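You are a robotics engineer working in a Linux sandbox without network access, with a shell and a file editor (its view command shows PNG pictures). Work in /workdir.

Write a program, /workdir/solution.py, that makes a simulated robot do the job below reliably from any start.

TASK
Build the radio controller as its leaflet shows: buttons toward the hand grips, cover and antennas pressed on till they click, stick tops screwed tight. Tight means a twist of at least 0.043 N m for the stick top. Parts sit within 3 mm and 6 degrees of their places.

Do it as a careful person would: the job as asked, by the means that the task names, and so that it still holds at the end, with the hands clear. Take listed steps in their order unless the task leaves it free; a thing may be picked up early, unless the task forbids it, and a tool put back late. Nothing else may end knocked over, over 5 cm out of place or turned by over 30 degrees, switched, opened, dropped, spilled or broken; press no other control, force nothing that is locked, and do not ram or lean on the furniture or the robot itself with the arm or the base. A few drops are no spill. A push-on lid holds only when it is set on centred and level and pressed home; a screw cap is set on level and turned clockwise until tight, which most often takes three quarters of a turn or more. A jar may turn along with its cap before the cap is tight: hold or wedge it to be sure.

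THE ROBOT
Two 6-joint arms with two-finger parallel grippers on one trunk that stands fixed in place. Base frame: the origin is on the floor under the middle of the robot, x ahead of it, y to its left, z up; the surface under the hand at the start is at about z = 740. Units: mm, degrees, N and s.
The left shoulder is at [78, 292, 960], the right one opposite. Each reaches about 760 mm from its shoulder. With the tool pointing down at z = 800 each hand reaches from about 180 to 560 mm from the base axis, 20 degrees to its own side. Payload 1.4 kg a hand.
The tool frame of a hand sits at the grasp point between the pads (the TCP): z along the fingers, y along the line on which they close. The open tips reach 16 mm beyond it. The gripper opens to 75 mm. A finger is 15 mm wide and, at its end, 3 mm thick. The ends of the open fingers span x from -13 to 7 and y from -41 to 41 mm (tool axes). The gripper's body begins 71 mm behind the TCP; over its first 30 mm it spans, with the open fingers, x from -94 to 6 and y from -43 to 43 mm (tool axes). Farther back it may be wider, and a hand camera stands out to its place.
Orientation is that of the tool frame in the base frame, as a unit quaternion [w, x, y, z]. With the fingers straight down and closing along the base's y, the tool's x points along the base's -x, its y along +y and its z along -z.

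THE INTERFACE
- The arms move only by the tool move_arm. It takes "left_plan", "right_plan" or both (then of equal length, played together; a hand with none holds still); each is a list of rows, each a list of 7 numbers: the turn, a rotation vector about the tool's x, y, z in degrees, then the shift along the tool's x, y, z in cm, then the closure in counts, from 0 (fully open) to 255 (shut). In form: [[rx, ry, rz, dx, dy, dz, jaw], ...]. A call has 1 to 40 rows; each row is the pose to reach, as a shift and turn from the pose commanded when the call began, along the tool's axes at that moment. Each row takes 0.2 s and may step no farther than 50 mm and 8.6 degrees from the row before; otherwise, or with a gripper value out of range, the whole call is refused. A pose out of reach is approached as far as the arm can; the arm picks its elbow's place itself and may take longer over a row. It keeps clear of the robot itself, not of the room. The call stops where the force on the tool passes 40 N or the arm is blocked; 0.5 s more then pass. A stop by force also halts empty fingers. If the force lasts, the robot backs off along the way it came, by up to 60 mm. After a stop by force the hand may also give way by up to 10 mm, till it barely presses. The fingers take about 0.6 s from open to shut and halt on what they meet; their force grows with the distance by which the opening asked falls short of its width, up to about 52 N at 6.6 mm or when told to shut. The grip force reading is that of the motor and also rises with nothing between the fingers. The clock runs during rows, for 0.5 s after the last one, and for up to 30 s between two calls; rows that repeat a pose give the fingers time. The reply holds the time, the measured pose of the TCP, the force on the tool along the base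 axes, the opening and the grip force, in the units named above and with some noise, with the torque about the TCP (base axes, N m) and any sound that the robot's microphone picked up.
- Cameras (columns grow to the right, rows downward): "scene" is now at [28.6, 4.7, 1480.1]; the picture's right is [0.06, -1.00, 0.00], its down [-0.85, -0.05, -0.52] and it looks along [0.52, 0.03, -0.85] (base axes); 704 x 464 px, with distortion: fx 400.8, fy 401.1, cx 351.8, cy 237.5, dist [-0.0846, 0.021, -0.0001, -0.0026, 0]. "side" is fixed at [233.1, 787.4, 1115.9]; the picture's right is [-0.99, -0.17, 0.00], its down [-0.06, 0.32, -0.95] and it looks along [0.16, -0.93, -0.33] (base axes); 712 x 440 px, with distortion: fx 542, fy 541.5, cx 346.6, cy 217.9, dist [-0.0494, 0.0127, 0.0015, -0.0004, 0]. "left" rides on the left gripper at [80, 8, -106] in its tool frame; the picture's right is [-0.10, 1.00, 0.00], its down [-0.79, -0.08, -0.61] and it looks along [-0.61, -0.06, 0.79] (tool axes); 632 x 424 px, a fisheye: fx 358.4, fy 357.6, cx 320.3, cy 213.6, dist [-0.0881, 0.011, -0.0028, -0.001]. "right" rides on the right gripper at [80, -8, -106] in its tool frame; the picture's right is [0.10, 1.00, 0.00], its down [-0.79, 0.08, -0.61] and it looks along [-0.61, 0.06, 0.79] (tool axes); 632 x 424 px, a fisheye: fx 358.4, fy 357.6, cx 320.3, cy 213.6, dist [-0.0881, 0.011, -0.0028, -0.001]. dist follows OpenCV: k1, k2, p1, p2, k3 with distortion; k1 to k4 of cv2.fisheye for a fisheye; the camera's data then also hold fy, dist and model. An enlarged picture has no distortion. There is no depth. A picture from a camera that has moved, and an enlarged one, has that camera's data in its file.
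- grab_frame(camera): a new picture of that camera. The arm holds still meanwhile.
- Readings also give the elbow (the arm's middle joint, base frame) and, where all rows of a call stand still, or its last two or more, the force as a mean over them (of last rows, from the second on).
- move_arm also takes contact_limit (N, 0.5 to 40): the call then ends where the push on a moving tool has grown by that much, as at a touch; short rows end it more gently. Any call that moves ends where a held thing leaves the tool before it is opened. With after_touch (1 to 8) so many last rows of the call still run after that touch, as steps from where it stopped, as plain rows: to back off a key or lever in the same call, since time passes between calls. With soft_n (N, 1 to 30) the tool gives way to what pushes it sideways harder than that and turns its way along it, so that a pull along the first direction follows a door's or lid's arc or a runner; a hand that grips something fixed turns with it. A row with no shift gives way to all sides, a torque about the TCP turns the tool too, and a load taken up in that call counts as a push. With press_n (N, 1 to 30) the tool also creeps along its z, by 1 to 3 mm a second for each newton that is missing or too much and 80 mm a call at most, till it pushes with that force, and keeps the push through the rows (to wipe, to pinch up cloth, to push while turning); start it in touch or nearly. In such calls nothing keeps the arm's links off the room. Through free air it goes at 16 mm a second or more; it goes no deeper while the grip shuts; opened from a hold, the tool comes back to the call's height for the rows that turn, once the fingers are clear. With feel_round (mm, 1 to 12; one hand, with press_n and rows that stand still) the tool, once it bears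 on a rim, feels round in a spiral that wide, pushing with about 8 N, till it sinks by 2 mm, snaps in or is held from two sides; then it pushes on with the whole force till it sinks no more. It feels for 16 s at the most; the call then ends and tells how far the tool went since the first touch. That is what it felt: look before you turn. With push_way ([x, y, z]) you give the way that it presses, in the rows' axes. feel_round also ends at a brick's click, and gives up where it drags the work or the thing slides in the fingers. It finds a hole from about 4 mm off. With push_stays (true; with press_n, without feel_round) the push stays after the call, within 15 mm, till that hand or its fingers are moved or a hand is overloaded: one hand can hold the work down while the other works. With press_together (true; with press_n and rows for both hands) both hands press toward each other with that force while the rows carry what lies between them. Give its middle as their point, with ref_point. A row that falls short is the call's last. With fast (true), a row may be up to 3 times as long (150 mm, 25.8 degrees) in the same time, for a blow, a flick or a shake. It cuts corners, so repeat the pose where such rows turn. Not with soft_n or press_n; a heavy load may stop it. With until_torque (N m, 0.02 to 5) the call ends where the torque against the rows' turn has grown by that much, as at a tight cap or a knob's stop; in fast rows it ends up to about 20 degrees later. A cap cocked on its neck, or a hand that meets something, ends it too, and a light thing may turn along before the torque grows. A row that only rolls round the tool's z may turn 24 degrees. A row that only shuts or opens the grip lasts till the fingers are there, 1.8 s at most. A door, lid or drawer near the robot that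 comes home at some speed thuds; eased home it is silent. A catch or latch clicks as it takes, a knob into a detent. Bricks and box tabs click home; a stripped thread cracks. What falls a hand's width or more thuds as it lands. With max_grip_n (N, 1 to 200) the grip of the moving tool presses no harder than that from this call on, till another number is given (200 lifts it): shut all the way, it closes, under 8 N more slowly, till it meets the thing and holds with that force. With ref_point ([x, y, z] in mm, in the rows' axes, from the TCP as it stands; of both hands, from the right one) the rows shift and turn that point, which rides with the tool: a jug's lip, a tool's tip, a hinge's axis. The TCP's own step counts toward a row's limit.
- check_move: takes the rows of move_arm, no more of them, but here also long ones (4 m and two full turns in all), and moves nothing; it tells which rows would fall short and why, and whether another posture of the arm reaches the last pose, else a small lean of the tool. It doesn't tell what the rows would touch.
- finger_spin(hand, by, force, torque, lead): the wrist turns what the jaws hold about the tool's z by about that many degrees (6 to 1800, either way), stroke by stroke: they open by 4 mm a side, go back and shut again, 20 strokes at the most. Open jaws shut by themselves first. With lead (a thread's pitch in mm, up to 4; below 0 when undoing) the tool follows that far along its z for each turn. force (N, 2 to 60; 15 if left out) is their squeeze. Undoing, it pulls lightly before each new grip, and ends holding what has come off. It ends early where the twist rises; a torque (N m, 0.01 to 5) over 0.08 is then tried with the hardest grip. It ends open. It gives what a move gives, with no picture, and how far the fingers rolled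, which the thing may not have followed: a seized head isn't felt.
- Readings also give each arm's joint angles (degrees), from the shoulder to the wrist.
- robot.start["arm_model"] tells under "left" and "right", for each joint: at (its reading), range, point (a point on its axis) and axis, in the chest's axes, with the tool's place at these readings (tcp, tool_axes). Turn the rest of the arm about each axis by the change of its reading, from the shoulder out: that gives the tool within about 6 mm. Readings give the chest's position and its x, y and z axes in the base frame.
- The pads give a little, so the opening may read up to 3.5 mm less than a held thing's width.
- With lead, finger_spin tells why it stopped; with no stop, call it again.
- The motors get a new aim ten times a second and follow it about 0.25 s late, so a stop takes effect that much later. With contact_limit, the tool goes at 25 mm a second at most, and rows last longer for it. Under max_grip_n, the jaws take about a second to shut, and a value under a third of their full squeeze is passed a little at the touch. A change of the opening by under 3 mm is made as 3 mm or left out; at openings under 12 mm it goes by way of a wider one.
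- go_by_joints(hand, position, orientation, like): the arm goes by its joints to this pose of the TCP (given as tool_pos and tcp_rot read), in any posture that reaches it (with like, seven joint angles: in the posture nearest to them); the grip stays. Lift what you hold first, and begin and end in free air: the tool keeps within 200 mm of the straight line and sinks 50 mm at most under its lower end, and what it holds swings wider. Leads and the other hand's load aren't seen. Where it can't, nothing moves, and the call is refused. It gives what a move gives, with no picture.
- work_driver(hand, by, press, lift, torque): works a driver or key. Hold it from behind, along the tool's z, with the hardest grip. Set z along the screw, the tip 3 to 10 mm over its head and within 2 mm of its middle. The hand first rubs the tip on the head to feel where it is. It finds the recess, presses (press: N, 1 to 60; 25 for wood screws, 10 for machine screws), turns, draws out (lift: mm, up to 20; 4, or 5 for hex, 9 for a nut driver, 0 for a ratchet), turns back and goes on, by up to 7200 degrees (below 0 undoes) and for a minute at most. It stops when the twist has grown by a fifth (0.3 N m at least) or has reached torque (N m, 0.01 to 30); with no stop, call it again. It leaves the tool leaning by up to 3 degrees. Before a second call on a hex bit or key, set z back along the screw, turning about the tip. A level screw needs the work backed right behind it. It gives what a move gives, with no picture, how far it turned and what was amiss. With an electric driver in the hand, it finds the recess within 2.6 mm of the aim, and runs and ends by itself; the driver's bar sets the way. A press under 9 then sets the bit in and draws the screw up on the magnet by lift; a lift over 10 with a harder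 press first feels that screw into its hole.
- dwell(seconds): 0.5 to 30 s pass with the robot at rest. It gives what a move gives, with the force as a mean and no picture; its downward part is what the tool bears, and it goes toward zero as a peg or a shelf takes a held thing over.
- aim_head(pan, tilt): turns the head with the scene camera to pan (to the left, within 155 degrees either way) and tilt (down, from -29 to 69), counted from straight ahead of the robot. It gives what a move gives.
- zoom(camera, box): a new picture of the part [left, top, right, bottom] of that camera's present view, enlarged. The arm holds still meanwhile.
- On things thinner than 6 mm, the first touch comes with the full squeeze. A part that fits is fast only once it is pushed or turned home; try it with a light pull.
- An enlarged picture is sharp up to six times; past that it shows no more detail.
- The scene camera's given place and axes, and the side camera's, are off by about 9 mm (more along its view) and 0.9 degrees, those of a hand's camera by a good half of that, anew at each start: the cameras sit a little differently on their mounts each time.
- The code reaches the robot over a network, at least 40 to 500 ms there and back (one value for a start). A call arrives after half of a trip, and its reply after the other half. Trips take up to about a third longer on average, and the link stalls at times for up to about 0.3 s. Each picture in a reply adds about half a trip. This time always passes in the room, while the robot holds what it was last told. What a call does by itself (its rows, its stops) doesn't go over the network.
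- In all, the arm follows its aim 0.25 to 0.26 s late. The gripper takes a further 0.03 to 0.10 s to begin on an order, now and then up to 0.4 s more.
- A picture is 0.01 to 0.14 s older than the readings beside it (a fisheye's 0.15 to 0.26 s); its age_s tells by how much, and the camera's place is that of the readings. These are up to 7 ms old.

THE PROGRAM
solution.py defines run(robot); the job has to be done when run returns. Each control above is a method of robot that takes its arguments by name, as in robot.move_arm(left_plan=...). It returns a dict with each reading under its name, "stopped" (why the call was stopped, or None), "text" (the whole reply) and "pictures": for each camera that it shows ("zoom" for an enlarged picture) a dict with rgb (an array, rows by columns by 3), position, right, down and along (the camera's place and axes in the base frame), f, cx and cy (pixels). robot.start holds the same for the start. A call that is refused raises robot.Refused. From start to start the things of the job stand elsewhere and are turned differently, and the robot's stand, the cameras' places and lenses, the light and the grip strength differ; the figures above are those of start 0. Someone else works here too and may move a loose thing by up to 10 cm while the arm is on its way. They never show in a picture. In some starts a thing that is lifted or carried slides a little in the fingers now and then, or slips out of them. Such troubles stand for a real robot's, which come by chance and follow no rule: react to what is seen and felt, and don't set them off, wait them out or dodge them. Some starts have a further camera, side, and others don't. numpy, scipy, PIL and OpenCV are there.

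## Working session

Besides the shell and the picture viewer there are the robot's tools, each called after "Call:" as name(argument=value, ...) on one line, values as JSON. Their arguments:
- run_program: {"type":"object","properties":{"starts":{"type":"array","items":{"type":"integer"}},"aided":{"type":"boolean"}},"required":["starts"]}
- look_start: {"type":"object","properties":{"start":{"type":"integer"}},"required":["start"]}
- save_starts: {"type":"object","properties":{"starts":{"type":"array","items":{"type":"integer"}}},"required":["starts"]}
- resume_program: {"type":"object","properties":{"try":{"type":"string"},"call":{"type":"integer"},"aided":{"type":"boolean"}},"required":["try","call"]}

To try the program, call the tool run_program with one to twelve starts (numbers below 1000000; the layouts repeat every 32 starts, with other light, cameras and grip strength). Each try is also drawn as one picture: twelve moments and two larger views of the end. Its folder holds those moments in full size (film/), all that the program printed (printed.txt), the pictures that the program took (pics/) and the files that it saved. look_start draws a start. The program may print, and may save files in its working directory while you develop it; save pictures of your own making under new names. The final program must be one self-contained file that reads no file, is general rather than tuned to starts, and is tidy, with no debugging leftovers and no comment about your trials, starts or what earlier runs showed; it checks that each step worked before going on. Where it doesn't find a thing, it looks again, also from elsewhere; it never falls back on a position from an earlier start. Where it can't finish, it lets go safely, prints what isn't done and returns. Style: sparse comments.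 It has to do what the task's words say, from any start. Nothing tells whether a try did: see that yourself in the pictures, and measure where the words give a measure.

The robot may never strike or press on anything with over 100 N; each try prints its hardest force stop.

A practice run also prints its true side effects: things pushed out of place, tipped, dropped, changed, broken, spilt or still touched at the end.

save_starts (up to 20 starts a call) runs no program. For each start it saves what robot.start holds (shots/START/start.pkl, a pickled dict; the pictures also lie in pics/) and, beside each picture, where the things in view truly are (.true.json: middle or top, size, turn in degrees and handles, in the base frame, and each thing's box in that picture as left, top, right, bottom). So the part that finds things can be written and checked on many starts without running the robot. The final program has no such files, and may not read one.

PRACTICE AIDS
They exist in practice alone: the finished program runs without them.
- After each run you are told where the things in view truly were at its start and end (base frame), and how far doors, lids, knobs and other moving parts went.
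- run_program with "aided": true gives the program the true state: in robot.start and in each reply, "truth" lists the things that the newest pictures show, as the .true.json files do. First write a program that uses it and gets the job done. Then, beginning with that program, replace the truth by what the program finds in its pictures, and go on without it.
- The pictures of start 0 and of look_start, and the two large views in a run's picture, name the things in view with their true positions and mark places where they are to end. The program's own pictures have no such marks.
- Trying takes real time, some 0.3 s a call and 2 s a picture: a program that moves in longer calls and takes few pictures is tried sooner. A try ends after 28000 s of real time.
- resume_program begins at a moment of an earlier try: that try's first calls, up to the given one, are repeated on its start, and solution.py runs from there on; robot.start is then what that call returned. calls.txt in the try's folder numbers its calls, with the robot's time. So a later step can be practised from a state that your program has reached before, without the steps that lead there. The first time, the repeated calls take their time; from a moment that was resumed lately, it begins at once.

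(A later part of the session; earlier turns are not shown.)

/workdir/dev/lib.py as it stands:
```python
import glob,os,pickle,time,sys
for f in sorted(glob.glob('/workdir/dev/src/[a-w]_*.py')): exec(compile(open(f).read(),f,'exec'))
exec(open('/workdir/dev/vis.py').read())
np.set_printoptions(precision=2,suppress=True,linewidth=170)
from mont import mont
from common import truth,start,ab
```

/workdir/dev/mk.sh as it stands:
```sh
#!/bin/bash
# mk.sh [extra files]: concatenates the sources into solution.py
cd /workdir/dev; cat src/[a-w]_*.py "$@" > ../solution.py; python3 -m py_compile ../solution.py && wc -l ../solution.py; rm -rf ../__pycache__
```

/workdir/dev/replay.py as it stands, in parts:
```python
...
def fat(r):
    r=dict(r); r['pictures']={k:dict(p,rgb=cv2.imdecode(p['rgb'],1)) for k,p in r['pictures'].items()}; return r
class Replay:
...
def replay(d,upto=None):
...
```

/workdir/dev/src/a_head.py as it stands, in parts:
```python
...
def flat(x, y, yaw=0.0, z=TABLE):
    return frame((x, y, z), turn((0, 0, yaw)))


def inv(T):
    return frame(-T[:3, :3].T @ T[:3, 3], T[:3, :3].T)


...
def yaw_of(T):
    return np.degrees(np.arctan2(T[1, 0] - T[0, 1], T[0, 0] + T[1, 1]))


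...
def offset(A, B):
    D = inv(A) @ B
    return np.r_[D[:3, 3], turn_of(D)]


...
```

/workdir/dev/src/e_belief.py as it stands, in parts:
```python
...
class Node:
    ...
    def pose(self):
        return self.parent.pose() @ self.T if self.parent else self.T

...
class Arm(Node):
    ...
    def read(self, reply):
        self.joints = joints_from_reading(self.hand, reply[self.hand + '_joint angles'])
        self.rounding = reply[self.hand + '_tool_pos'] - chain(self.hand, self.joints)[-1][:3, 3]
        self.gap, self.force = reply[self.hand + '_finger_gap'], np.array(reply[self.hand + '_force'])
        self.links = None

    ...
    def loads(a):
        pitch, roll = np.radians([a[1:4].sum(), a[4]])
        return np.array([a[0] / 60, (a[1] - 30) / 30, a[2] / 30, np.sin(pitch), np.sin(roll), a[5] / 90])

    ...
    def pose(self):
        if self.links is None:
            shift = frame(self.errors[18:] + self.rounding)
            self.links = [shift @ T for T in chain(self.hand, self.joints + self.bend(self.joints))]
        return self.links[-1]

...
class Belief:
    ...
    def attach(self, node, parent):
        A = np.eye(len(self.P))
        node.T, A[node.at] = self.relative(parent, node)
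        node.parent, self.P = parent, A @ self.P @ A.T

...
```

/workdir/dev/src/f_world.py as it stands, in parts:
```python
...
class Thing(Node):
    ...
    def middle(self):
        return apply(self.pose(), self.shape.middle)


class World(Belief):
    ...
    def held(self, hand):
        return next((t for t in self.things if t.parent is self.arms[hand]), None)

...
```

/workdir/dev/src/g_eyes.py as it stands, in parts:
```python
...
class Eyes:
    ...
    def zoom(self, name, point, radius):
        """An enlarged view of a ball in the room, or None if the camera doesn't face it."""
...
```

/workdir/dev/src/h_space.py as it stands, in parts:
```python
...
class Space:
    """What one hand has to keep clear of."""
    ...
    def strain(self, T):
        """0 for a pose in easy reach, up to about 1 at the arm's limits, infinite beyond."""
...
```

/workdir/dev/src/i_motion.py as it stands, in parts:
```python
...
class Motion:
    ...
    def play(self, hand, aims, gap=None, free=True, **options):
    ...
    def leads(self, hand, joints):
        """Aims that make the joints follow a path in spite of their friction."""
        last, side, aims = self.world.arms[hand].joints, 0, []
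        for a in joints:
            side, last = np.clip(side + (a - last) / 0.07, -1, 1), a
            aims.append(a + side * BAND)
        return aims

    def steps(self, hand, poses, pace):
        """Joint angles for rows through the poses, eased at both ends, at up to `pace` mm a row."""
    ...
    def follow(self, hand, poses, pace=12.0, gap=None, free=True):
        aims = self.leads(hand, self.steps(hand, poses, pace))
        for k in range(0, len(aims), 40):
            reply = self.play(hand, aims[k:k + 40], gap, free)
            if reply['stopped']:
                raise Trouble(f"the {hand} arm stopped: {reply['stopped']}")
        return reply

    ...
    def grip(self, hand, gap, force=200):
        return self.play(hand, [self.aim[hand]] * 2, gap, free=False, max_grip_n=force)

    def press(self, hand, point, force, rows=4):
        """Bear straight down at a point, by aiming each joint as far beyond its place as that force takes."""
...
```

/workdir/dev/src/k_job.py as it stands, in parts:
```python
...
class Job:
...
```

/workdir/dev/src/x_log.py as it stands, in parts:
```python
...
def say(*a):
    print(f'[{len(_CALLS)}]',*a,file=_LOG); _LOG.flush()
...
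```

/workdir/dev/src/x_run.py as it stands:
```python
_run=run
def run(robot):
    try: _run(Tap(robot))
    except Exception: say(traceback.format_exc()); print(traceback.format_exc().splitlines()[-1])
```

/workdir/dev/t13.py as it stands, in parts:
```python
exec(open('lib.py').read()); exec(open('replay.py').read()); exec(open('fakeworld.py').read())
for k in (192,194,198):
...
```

View /workdir/runs/013_start15/film.png

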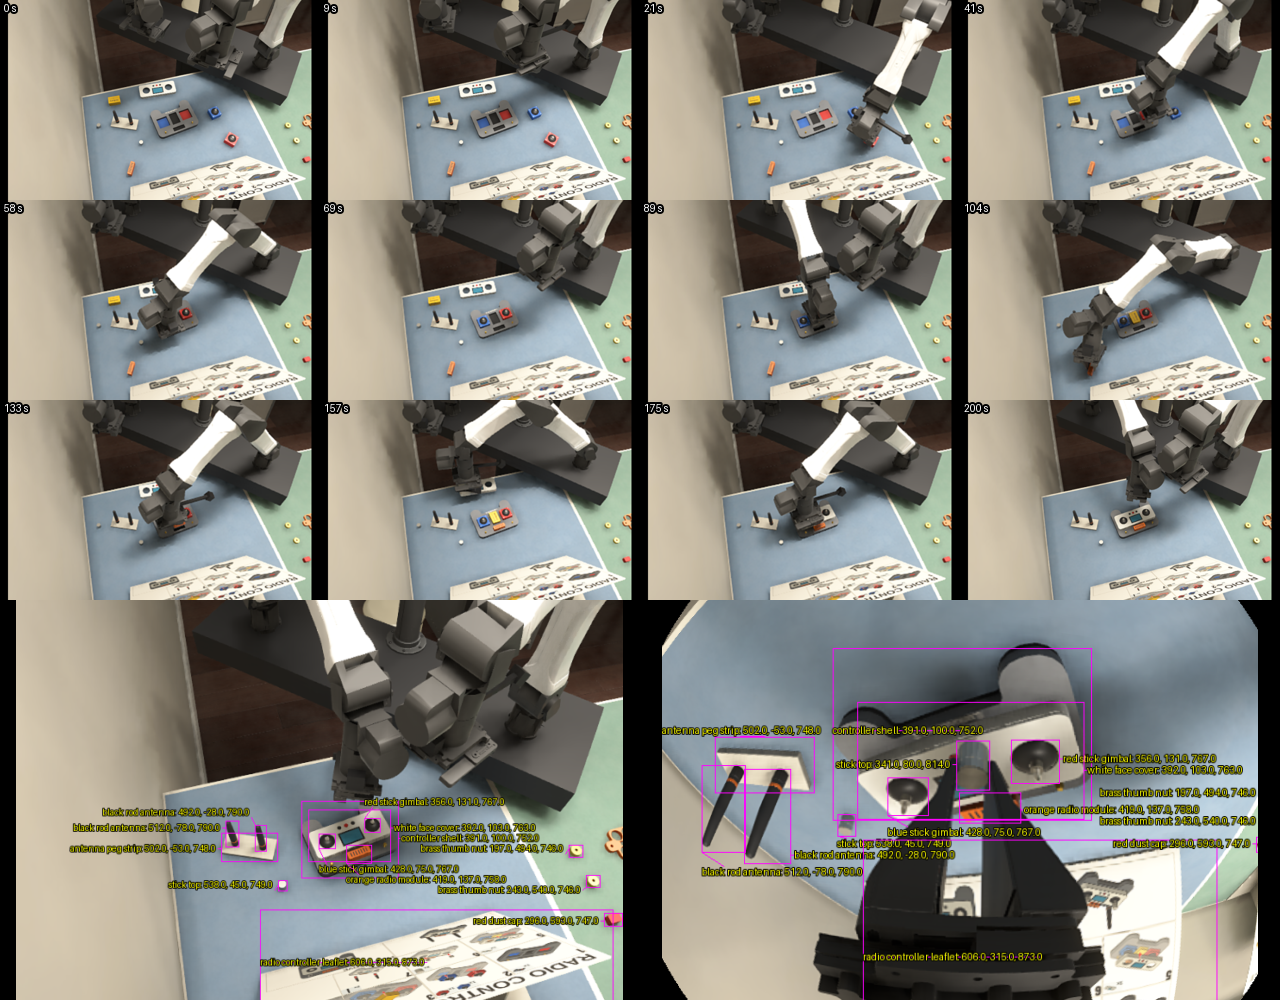

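```bash
cd /workdir/dev
cat > snap.py <<'EOF'
exec(open('lib.py').read()); exec(open('replay.py').read())
import base64,zlib
d,k=sys.argv[1],int(sys.argv[2]); j=replay(d,k); w=j.world
st=dict(j.robot.start); st.pop('truth',None); st['pictures']={n:dict(p,rgb=np.zeros_like(p['rgb'])) for n,p in st['pictures'].items()}
nodes=[w.room]+w.nodes
plain=lambda o:{a:v for a,v in vars(o).items() if isinstance(v,(int,float,bool,str,np.ndarray,np.generic,type(None),slice))}
data=dict(start=st,nodes=[(plain(n),nodes.index(n.parent) if n.parent else None) for n in nodes],world=plain(w),gains=j.eyes.gains,eyes=plain(j.eyes),aim=j.motion.aim,jaw=j.motion.jaw)
open('/tmp/x_state.py','w').write(f'''

def restore(robot):
    import base64,zlib
    D=pickle.loads(zlib.decompress(base64.b64decode({base64.b64encode(zlib.compress(pickle.dumps(data)))!r})))
    robot.start=D['start']; j=Job(robot); w=j.world; nodes=[w.room]+w.nodes
    for n,(v,p) in zip(nodes,D['nodes']):
        vars(n).update(v); n.parent=None if p is None else nodes[p]; n.links=None
    vars(w).update(D['world']); vars(j.eyes).update(D['eyes']); j.eyes.gains=D['gains']; j.motion.aim=D['aim']; j.motion.jaw=D['jaw']
    return j
''')
EOF
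python3 snap.py 013_start31 183
cat > e7.py <<'EOF'

def run(robot):
    j=restore(robot); w,m=j.world,j.motion; h='right'; arm=w.arms[h]; top=w.held(h); shell=w.shell
    def tr():
        r=robot.zoom(camera=h,box=[220,110,420,310]); o=[]
        for t in r.get('truth',[]):
            if t['name']=='controller shell' or t['name']=='stick top' and t['centre'][2]>770: o.append((t['centre'],t['yaw']))
        return o
    say(robot.zoom(camera=h,box=[220,110,420,310])['truth'])
    G=inv(top.T); T=top.pose(); w.attach(top,shell); axis=flat(*T[:2,3],yaw_of(T),T[2,3])
    def tool(a,dz=0): return axis@flat(0,0,a,dz)@G
    say(arm.joints,[ (a,round(Space(w,h).strain(tool(a)),1)) for a in range(-180,180,30)])
    m.press(h,top.middle(),0.5)
    a=0
    for F in (5,5,5,5,5,5,5,5,5,5,5,5,8,8,12,12,18,25,35,52):
        m.grip(h,23)
        m.follow(h,[tool(b) for b in np.linspace(a,45,10)[1:]],12)
        e=offset(tool(45),arm.pose())
        r=m.grip(h,0,F); say('grip',F,e[:3],arm.gap,r[h+'_grip_force'],arm.force,r[h+'_moment'])
        r=m.follow(h,[tool(b,-2) for b in np.linspace(45,-45,10)[1:]],12,free=False); a=-45
        say('   turned',offset(tool(-45),arm.pose()),arm.gap,arm.force,r[h+'_moment'],tr())
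EOF
./mk.sh src/x_log.py /tmp/x_state.py e7.py src/x_run.py
```

```text
1581 ../solution.py
```

Call:
resume_program(try="013_start31", call=183, aided=true)

```text
start 31: the program ran to its end; ended at 407 s after 102 calls; force stops 0; side effects: rc top0 is still touched; picture: runs/014_start31/film.png
truly, at the start (base frame, mm): controller shell middle [471.0, -177.0, 752.0], turned 98.0 degrees; red stick gimbal middle [300.0, -49.0, 762.0], turned 8.0 degrees; blue stick gimbal middle [447.0, 36.0, 762.0], turned -70.0 degrees; yellow controller battery middle [295.0, -336.0, 750.0], turned -42.0 degrees; orange radio module middle [235.0, -236.0, 753.0], turned 105.0 degrees; stick top middle [238.0, -57.0, 749.0], turned 84.0 degrees; stick top middle [427.0, -455.0, 749.0], turned 142.0 degrees; white face cover middle [324.0, -209.0, 747.0], turned 91.0 degrees; black rod antenna middle [444.0, -326.0, 790.0], turned -121.0 degrees; black rod antenna middle [417.0, -372.0, 790.0], turned -121.0 degrees; antenna peg strip middle [430.0, -349.0, 748.0], turned -121.0 degrees; radio controller leaflet middle [688.0, -89.0, 873.0], turned -94.0 degrees; brass thumb nut middle [538.0, 260.0, 746.0], turned -90.0 degrees
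truly, at the end (base frame, mm): controller shell middle [471.0, -177.0, 752.0], turned 98.0 degrees; red stick gimbal middle [474.0, -223.0, 768.0], turned 97.0 degrees; blue stick gimbal middle [462.0, -132.0, 767.0], turned 98.0 degrees; yellow controller battery middle [469.0, -177.0, 755.0], turned 98.0 degrees; orange radio module middle [426.0, -183.0, 758.0], turned 98.0 degrees; stick top middle [474.0, -222.0, 791.0], turned -137.0 degrees; stick top middle [427.0, -455.0, 749.0], turned 142.0 degrees; white face cover middle [468.0, -177.0, 763.0], turned 98.0 degrees; black rod antenna middle [444.0, -326.0, 790.0], turned -121.0 degrees; black rod antenna middle [417.0, -372.0, 790.0], turned -121.0 degrees; antenna peg strip middle [430.0, -349.0, 748.0], turned -121.0 degrees; radio controller leaflet middle [688.0, -89.0, 873.0], turned -94.0 degrees; brass thumb nut middle [538.0, 260.0, 746.0], turned -90.0 degrees; orange cell grid middle [548.0, 385.0, 744.0], turned -90.0 degrees; brass thumb nut middle [603.0, 260.0, 746.0], turned -90.0 degrees
```

```bash
cd /workdir; cut -c1-900 runs/014*/log.txt | head -1;  tail -n +2 runs/014*/log.txt | sed 's/np.float64//g' | cut -c1-250
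```

```text
[1] [{'name': 'controller shell', 'centre': [471.0, -176.0, 752.0], 'size': [160.0, 118.0, 25.0], 'yaw': 98.0, 'tilt': 0, 'foot_top_z': [740.0, 765.0]}, {'name': 'red stick gimbal', 'centre': [475.0, -223.0, 767.0], 'size': [40.0, 40.0, 45.0], 'yaw': 98.0, 'tilt': 0, 'foot_top_z': [745.0, 790.0]}, {'name': 'blue stick gimbal', 'centre': [462.0, -132.0, 767.0], 'size': [40.0, 40.0, 45.0], 'yaw': 98.0, 'tilt': 0, 'foot_top_z': [745.0, 790.0]}, {'name': 'yellow controller battery', 'centre': [469.0, -177.0, 755.0], 'size': [30.0, 46.0, 21.0], 'yaw': 98.0, 'tilt': 0, 'foot_top_z': [745.0, 766.0]}, {'name': 'orange radio module', 'centre': [426.0, -183.0, 758.0], 'size': [44.0, 14.0, 26.0], 'yaw': 98.0, 'tilt': 0, 'foot_top_z': [745.0, 771.0]}, {'name': 'stick top', 'centre': [475.0, -223.0, 794.0], 'size': [15.0, 15.0, 17.0], 'yaw': -148.0, 'tilt': 0, 'foot_top_z': [785.0, 802.0]}, {'name': 
[1] [ 19.3  52.4 -18.  -29.4  -9.4  51.7] [(-180, (0.0)), (-150, (0.0)), (-120, (0.0)), (-90, (0.0)), (-60, (0.0)), (-30, (0.0)), (0, (0.0)), (30, (0.0)), (60, (0.0)), (90, inf), (120, inf), (150, inf)]
[5] grip 5 [-0.01  0.89  1.47] 14.4 5.2 [ 1.6 -0.2 -0.1] [0.04, 0.06, -0.01]
[7]    turned [ 1.93  0.13  2.48  0.24  0.08 -0.48] 14.4 [1.9 0.1 0.3] [0.0, -0.01, 0.01] [([471.0, -177.0, 752.0], 98.0), ([474.0, -223.0, 794.0], 123.0)]
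[10] grip 5 [-0.28  1.26  0.79] 14.4 5.9 [-0.4 -0.2  0.2] [-0.02, -0.03, 0.03]
[12]    turned [ 1.19  0.13  2.12  0.22  0.18 -0.08] 14.4 [-2.  -0.7 -1.2] [0.03, -0.04, 0.03] [([471.0, -177.0, 752.0], 98.0), ([475.0, -222.0, 794.0], 34.0)]
[15] grip 5 [0.27 0.72 1.72] 14.2 6.4 [-0.5 -0.7 -0.2] [-0.02, -0.01, 0.02]
[17]    turned [ 1.65 -0.52  2.16  0.03  0.55 -0.4 ] 14.4 [4.5 0.9 0.5] [-0.04, 0.02, 0.04] [([471.0, -177.0, 752.0], 98.0), ([475.0, -222.0, 793.0], -56.0)]
[20] grip 5 [0.08 1.12 0.91] 14.4 6.1 [ 2.1 -0.5  0.1] [-0.02, 0.06, 0.01]
[22]    turned [ 1.24 -0.37  2.06  0.02  0.65 -0.3 ] 14.4 [ 4.2  1.1 -0.5] [-0.01, 0.05, 0.05] [([471.0, -177.0, 752.0], 98.0), ([475.0, -222.0, 793.0], -145.0)]
[25] grip 5 [0.04 0.08 0.57] 14.4 7.1 [-0.2 -0.8 -0.4] [0.01, 0.0, -0.01]
[27]    turned [ 1.69 -0.71  0.85 -0.15  0.32 -0.2 ] 14.4 [ 6.2  1.7 -0.2] [-0.07, 0.04, 0.03] [([471.0, -177.0, 752.0], 98.0), ([475.0, -223.0, 793.0], 125.0)]
[30] grip 5 [-1.32  0.7   0.77] 14.4 7.0 [0.7 0.  0.2] [-0.03, -0.03, -0.01]
[32]    turned [ 0.64 -0.88  1.47 -0.13  0.23 -0.09] 14.4 [3.4 1.8 0.9] [-0.03, 0.03, 0.04] [([471.0, -177.0, 752.0], 98.0), ([474.0, -223.0, 793.0], 35.0)]
[35] grip 5 [-0.28  0.94  0.86] 14.2 9.2 [-0.2  0.3  0.6] [0.01, 0.0, 0.05]
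[37]    turned [ 1.91 -0.4   1.21  0.27  0.49 -0.3 ] 14.2 [-2.6 -0.7  0.6] [0.0, -0.01, 0.02] [([471.0, -177.0, 752.0], 98.0), ([474.0, -222.0, 793.0], -54.0)]
[40] grip 5 [-0.21  0.68  0.08] 14.4 6.4 [-1.   0.  -0.5] [0.03, 0.01, 0.01]
[42]    turned [ 1.57 -0.36  0.74 -0.01  0.24 -0.29] 14.4 [-4.  -0.6  0.3] [-0.06, -0.06, 0.06] [([471.0, -177.0, 752.0], 98.0), ([474.0, -223.0, 792.0], -143.0)]
[45] grip 5 [0.52 0.37 0.26] 14.4 6.9 [ 0.4  0.6 -0.3] [-0.03, 0.02, 0.0]
[47]    turned [ 1.88 -0.54 -0.42  0.17  0.37 -0.29] 14.4 [ 4.2  0.8 -0.8] [-0.05, 0.01, 0.01] [([471.0, -177.0, 752.0], 98.0), ([474.0, -222.0, 792.0], 128.0)]
[50] grip 5 [-0.29  0.9   0.48] 14.4 5.5 [-0.2  0.   0.5] [-0.02, 0.01, 0.02]
[52]    turned [ 1.45 -0.45  1.53 -0.01  0.24 -0.29] 14.4 [-0.7 -0.4 -0.1] [0.0, 0.02, 0.06] [([471.0, -177.0, 752.0], 98.0), ([475.0, -222.0, 792.0], 38.0)]
[55] grip 5 [-0.05  0.73 -0.27] 14.4 5.7 [ 1.2  0.2 -0.1] [0.03, 0.05, 0.0]
[57]    turned [ 2.01 -0.39  0.83 -0.01  0.24 -0.39] 14.4 [-3.9 -0.7 -0.3] [0.0, 0.0, 0.0] [([471.0, -177.0, 752.0], 98.0), ([475.0, -222.0, 792.0], -51.0)]
[60] grip 5 [ 0.3   0.18 -0.81] 14.4 6.1 [-0.1  0.   0. ] [-0.06, 0.0, 0.0]
[62]    turned [ 1.86 -0.91  0.26  0.13  0.57 -0.1 ] 14.4 [6.9 1.8 0.5] [0.0, 0.02, 0.04] [([471.0, -177.0, 752.0], 98.0), ([474.0, -223.0, 792.0], -141.0)]
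[65] grip 8 [ 0.03 -0.41  0.17] 14.2 9.4 [-0.3 -0.2  0.1] [0.03, -0.04, 0.01]
[67]    turned [ 1.89 -0.11  0.79 -0.03  0.34 -0.39] 14.2 [-2.2 -0.3  1.1] [0.01, -0.01, 0.03] [([471.0, -177.0, 752.0], 98.0), ([474.0, -223.0, 792.0], 129.0)]
[70] grip 8 [0.35 0.44 0.57] 14.4 6.3 [2.5 0.8 0.7] [0.04, 0.08, 0.0]
[72]    turned [ 1.66  0.64  0.85 -0.09  0.22 -0.29] 14.4 [-8.4 -2.9  0.8] [0.03, -0.04, 0.07] [([471.0, -177.0, 752.0], 98.0), ([475.0, -222.0, 792.0], 40.0)]
[75] grip 12 [ 0.18 -0.41  0.4 ] 13.9 12.9 [1.3 0.5 0.1] [0.0, -0.01, -0.01]
[77]    turned [ 1.75 -0.32  1.37 -0.15  0.32 -0.3 ] 13.9 [-2.2  0.   0.2] [0.03, -0.01, 0.01] [([471.0, -177.0, 752.0], 98.0), ([474.0, -222.0, 791.0], -49.0)]
[80] grip 12 [ 0.3   0.65 -0.24] 14.4 7.1 [-0.6 -0.9 -0.4] [-0.02, -0.06, 0.0]
[82]    turned [ 1.48 -0.52  0.55  0.22  0.08 -0.08] 14.4 [-1.2  0.7  0.6] [0.01, 0.06, 0.02] [([471.0, -177.0, 752.0], 98.0), ([474.0, -223.0, 791.0], -139.0)]
[85] grip 18 [ 0.31  0.12 -0.19] 13.9 14.6 [-1.3 -1.3  0.3] [-0.05, -0.03, 0.04]
[87]    turned [ 1.31 -0.52  0.18  0.09  0.26 -0.29] 13.9 [ 5.1  1.4 -0.7] [-0.02, 0.06, 0.03] [([471.0, -177.0, 752.0], 98.0), ([474.0, -222.0, 791.0], 132.0)]
[90] grip 25 [-0.17  0.25 -0.12] 13.9 21.4 [ 0.8  0.  -0.5] [0.0, -0.02, -0.01]
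[92]    turned [ 1.26 -0.67  0.06  0.27  0.49 -0.3 ] 13.9 [6.9 2.2 0. ] [0.06, 0.05, 0.04] [([471.0, -177.0, 752.0], 98.0), ([474.0, -222.0, 791.0], 42.0)]
[95] grip 35 [ 0.93 -0.19  0.48] 13.7 31.8 [ 0.9  0.9 -0.3] [0.01, 0.01, -0.01]
[97]    turned [ 1.38  0.39  1.24 -0.19  0.71 -0.01] 13.7 [ 2.5  0.3 -0.3] [0.01, 0.04, 0.03] [([471.0, -177.0, 752.0], 98.0), ([475.0, -222.0, 791.0], -47.0)]
[100] grip 52 [-0.26  0.08 -0.47] 13.4 56.9 [ 0.9 -0.6  0. ] [-0.06, -0.01, -0.03]
[102]    turned [ 1.59 -0.06  1.42 -0.06  0.53 -0.3 ] 13.4 [-7.5 -1.2  1.4] [0.0, -0.1, 0.03] [([471.0, -177.0, 752.0], 98.0), ([474.0, -222.0, 791.0], -137.0)]
```

```bash
cd /workdir/dev; python3 - <<'EOF'
s=open('e7.py').read()
s=s[:s.index('    a=0\n')].replace("    say(robot.zoom(camera=h,box=[220,110,420,310])['truth'])\n","").replace("t['name']=='controller shell' or","t['name'] in('controller shell','red stick gimbal') or").replace("o.append((t['centre'],t['yaw']))","o.append((t['foot_top_z'][0],t['yaw'],t['tilt']))")+'''    a=0
    for F,b0,b1 in [(4,45,-155)]*12+[(f,0,-50) for f in (4,6,8,10,12,15,18,25,35,52,52)]:
        m.grip(h,23)
        m.follow(h,[tool(b,-1) for b in np.linspace(a,b0,20)[1:]],12)
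        e=offset(tool(b0),arm.pose())
        r=m.play(h,[m.aim[h]]*6,0,free=False,max_grip_n=F); g=r[h+'_grip_force']
        aims=m.leads(h,m.steps(h,[tool(b,-4) for b in np.linspace(b0,b1,20)[1:]],12))
        r=m.play(h,aims+aims[-1:]*8,free=False); a=b1
        say(F,g,r[h+'_grip_force'],offset(tool(b1),arm.pose()),arm.gap,arm.force,r[h+'_moment'],tr())
'''
open('e7.py','w').write(s)
EOF
./mk.sh src/x_log.py /tmp/x_state.py e7.py src/x_run.py
```

```text
1581 ../solution.py
```

Call:
resume_program(try="013_start31", call=183, aided=true)

```text
start 31: the program ran to its end; ended at 539 s after 116 calls; force stops 0; side effects: rc top0 is still touched; picture: runs/015_start31/film.png
truly, at the start (base frame, mm): controller shell middle [471.0, -177.0, 752.0], turned 98.0 degrees; red stick gimbal middle [300.0, -49.0, 762.0], turned 8.0 degrees; blue stick gimbal middle [447.0, 36.0, 762.0], turned -70.0 degrees; yellow controller battery middle [295.0, -336.0, 750.0], turned -42.0 degrees; orange radio module middle [235.0, -236.0, 753.0], turned 105.0 degrees; stick top middle [238.0, -57.0, 749.0], turned 84.0 degrees; stick top middle [427.0, -455.0, 749.0], turned 142.0 degrees; white face cover middle [324.0, -209.0, 747.0], turned 91.0 degrees; black rod antenna middle [444.0, -326.0, 790.0], turned -121.0 degrees; black rod antenna middle [417.0, -372.0, 790.0], turned -121.0 degrees; antenna peg strip middle [430.0, -349.0, 748.0], turned -121.0 degrees; radio controller leaflet middle [688.0, -89.0, 873.0], turned -94.0 degrees; brass thumb nut middle [538.0, 260.0, 746.0], turned -90.0 degrees
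truly, at the end (base frame, mm): controller shell middle [495.0, -180.0, 752.0], turned 59.0 degrees; red stick gimbal middle [469.0, -218.0, 768.0], turned 58.0 degrees; blue stick gimbal middle [516.0, -139.0, 767.0], turned 59.0 degrees; orange radio module middle [455.0, -157.0, 758.0], turned 59.0 degrees; stick top middle [469.0, -218.0, 790.0], turned 171.0 degrees; stick top middle [427.0, -455.0, 749.0], turned 142.0 degrees; white face cover middle [492.0, -179.0, 763.0], turned 59.0 degrees; black rod antenna middle [444.0, -326.0, 790.0], turned -121.0 degrees; black rod antenna middle [417.0, -372.0, 790.0], turned -121.0 degrees; antenna peg strip middle [430.0, -349.0, 748.0], turned -121.0 degrees; radio controller leaflet middle [688.0, -89.0, 873.0], turned -94.0 degrees; brass thumb nut middle [538.0, 260.0, 746.0], turned -90.0 degrees; orange cell grid middle [548.0, 385.0, 744.0], turned -90.0 degrees; brass thumb nut middle [603.0, 260.0, 746.0], turned -90.0 degrees
```

```bash
cd /workdir; tail -n +2 runs/015*/log.txt | sed 's/np.float64//g' | grep -v "as a mean" | cut -c1-220; grep NOTE runs/015*/log.txt | head -3
```

```text
[6] 4 4.1 3.0 [-0.28 -0.37  4.26 -0.31  0.18 -0.14] 14.2 [ 1.5  0.2 -0.1] [-0.04, 0.0, 0.02] [(740.0, 98.0, 0), (745.0, 97.0, 0), (785.0, 14.0, 0)]
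[11] 4 6.1 5.7 [-0.51 -0.14  3.95 -0.05  0.49 -0.38] 14.2 [ 1.5 -0.1  0. ] [-0.03, 0.0, 0.04] [(740.0, 98.0, 0), (745.0, 97.0, 0), (785.0, 174.0, 0)]
[16] 4 6.0 5.9 [-0.16 -0.64  3.75 -0.12  0.29 -0.1 ] 14.2 [ 0.8 -0.4  0.5] [-0.01, 0.01, 0.03] [(740.0, 98.0, 0), (745.0, 96.0, 0), (784.0, -26.0, 0)]
[21] 4 7.0 6.8 [ 0.55 -0.4   3.17 -0.03  0.39 -0.08] 14.4 [ 1.8  1.2 -0.2] [-0.04, 0.01, 0.04] [(740.0, 98.0, 0), (745.0, 96.0, 0), (784.0, 135.0, 0)]
[26] 4 6.4 5.8 [ 0.09 -0.4   3.55  0.15  0.4  -0.14] 14.4 [ 2.4  0.1 -0.5] [-0.01, 0.01, 0.06] [(740.0, 98.0, 0), (745.0, 96.0, 0), (783.0, -64.0, 0)]
[31] 4 6.8 6.1 [-0.11 -0.54  2.1   0.05  0.29  0.04] 14.2 [-0.2 -0.3  0.2] [-0.01, 0.01, 0.03] [(740.0, 98.0, 0), (745.0, 97.0, 0), (783.0, 97.0, 0)]
[36] 4 6.5 6.1 [-0.39  0.24  2.84  0.06  0.19 -0.46] 14.4 [1.7 0.6 0.8] [-0.05, 0.01, 0.01] [(740.0, 98.0, 0), (745.0, 97.0, 0), (783.0, -102.0, 0)]
[41] 4 5.9 6.0 [-0.12  0.17  2.91  0.05  0.39 -0.06] 14.4 [2.3 0.1 0.6] [-0.04, 0.0, 0.04] [(740.0, 98.0, 0), (745.0, 97.0, 0), (782.0, 59.0, 0)]
[46] 4 5.3 5.4 [-0.02 -0.11  2.59  0.24  0.4  -0.32] 14.4 [ 1.8 -0.6  0.4] [-0.02, 0.02, 0.02] [(740.0, 98.0, 0), (745.0, 97.0, 0), (782.0, -140.0, 0)]
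[51] 4 5.4 5.7 [-0.49 -0.04  2.4   0.22  0.4  -0.12] 14.4 [2.2 0.2 0.3] [-0.02, 0.02, 0.02] [(740.0, 98.0, 0), (745.0, 97.0, 0), (781.0, 21.0, 0)]
[56] 4 5.5 5.5 [-1.16 -0.28  3.8   0.03  0.29 -0.36] 14.4 [ 2.5  0.2 -0.4] [0.01, 0.0, 0.04] [(740.0, 98.0, 0), (745.0, 97.0, 0), (781.0, -135.0, 0)]
[61] 4 5.8 4.7 [-1.66 -0.24  3.7   0.07 -0.1  -0.56] 14.2 [2.6 0.7 0.5] [-0.02, 0.02, 0.05] [(740.0, 98.0, 0), (745.0, 97.0, 0), (781.0, -136.0, 0)]
[66] 4 6.8 5.4 [-1.31 -1.09  2.44  0.17 -0.55 -0.58] 14.2 [-2.2  0.1  0.3] [0.01, -0.03, 0.06] [(740.0, 98.0, 0), (745.0, 97.0, 0), (781.0, -136.0, 0)]
[71] 6 6.8 6.2 [-1.83 -1.21  1.44  0.36 -0.53 -0.28] 14.2 [-1.4 -1.   0.4] [0.0, 0.01, 0.03] [(740.0, 98.0, 0), (745.0, 97.0, 0), (781.0, -137.0, 0)]
[76] 8 11.4 6.0 [-1.84 -0.93  0.76  0.22 -0.14 -0.39] 14.2 [-2.3 -0.9  0.4] [0.03, 0.01, 0.05] [(740.0, 98.0, 0), (745.0, 96.0, 0), (781.0, -144.0, 0)]
[81] 10 6.4 10.8 [-2.33 -1.05  1.42  0.34 -0.33 -0.39] 13.9 [3.5 0.4 1. ] [-0.03, 0.03, 0.08] [(740.0, 98.0, 0), (745.0, 96.0, 0), (781.0, -144.0, 0)]
[86] 12 7.3 11.5 [-2.05 -1.35  1.66 -0.06 -0.47 -0.39] 13.9 [-3.   0.2  0. ] [-0.02, -0.06, 0.13] [(740.0, 98.0, 0), (745.0, 96.0, 0), (781.0, -144.0, 0)]
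[91] 15 13.9 12.8 [-2.31 -0.83  1.63  0.26 -0.44 -0.69] 13.9 [ 0.  -0.3  0.2] [-0.01, -0.01, 0.11] [(740.0, 98.0, 0), (745.0, 96.0, 0), (781.0, -150.0, 0)]
[96] 18 16.1 15.9 [-2.44 -0.99  1.36  0.14 -0.25 -0.89] 13.9 [-2.6 -0.3 -0.8] [-0.02, -0.02, 0.11] [(740.0, 98.0, 0), (745.0, 96.0, 0), (781.0, -150.0, 0)]
[101] 25 20.8 22.6 [-3.61 -0.96 -0.03  0.4  -0.62 -0.98] 13.7 [-1.9 -0.4  1.2] [-0.04, -0.01, 0.12] [(740.0, 98.0, 0), (745.0, 96.0, 0), (781.0, -150.0, 0)]
[106] 35 34.3 33.4 [ 0.87 -1.09  2.66  0.37  0.56 -1.01] 13.7 [ 0.2  0.3 -0.1] [-0.01, -0.02, 0.2] [(740.0, 98.0, 0), (745.0, 96.0, 0), (781.0, -150.0, 0)]
[111] 52 57.0 57.0 [ 2.86  2.03  2.95 -0.33  0.87 -2.  ] 13.4 [-3.7  0.  -0.3] [-0.03, 0.03, 0.29] [(740.0, 75.0, 0), (745.0, 74.0, 1), (781.0, -173.0, 1)]
[116] 52 56.5 56.3 [ 2.47  3.66  1.77 -0.36  0.67 -2.1 ] 13.4 [-2.1  0.3  1.1] [-0.01, -0.02, 0.28] [(740.0, 59.0, 0), (745.0, 58.0, 1), (781.0, 171.0, 1)]
```

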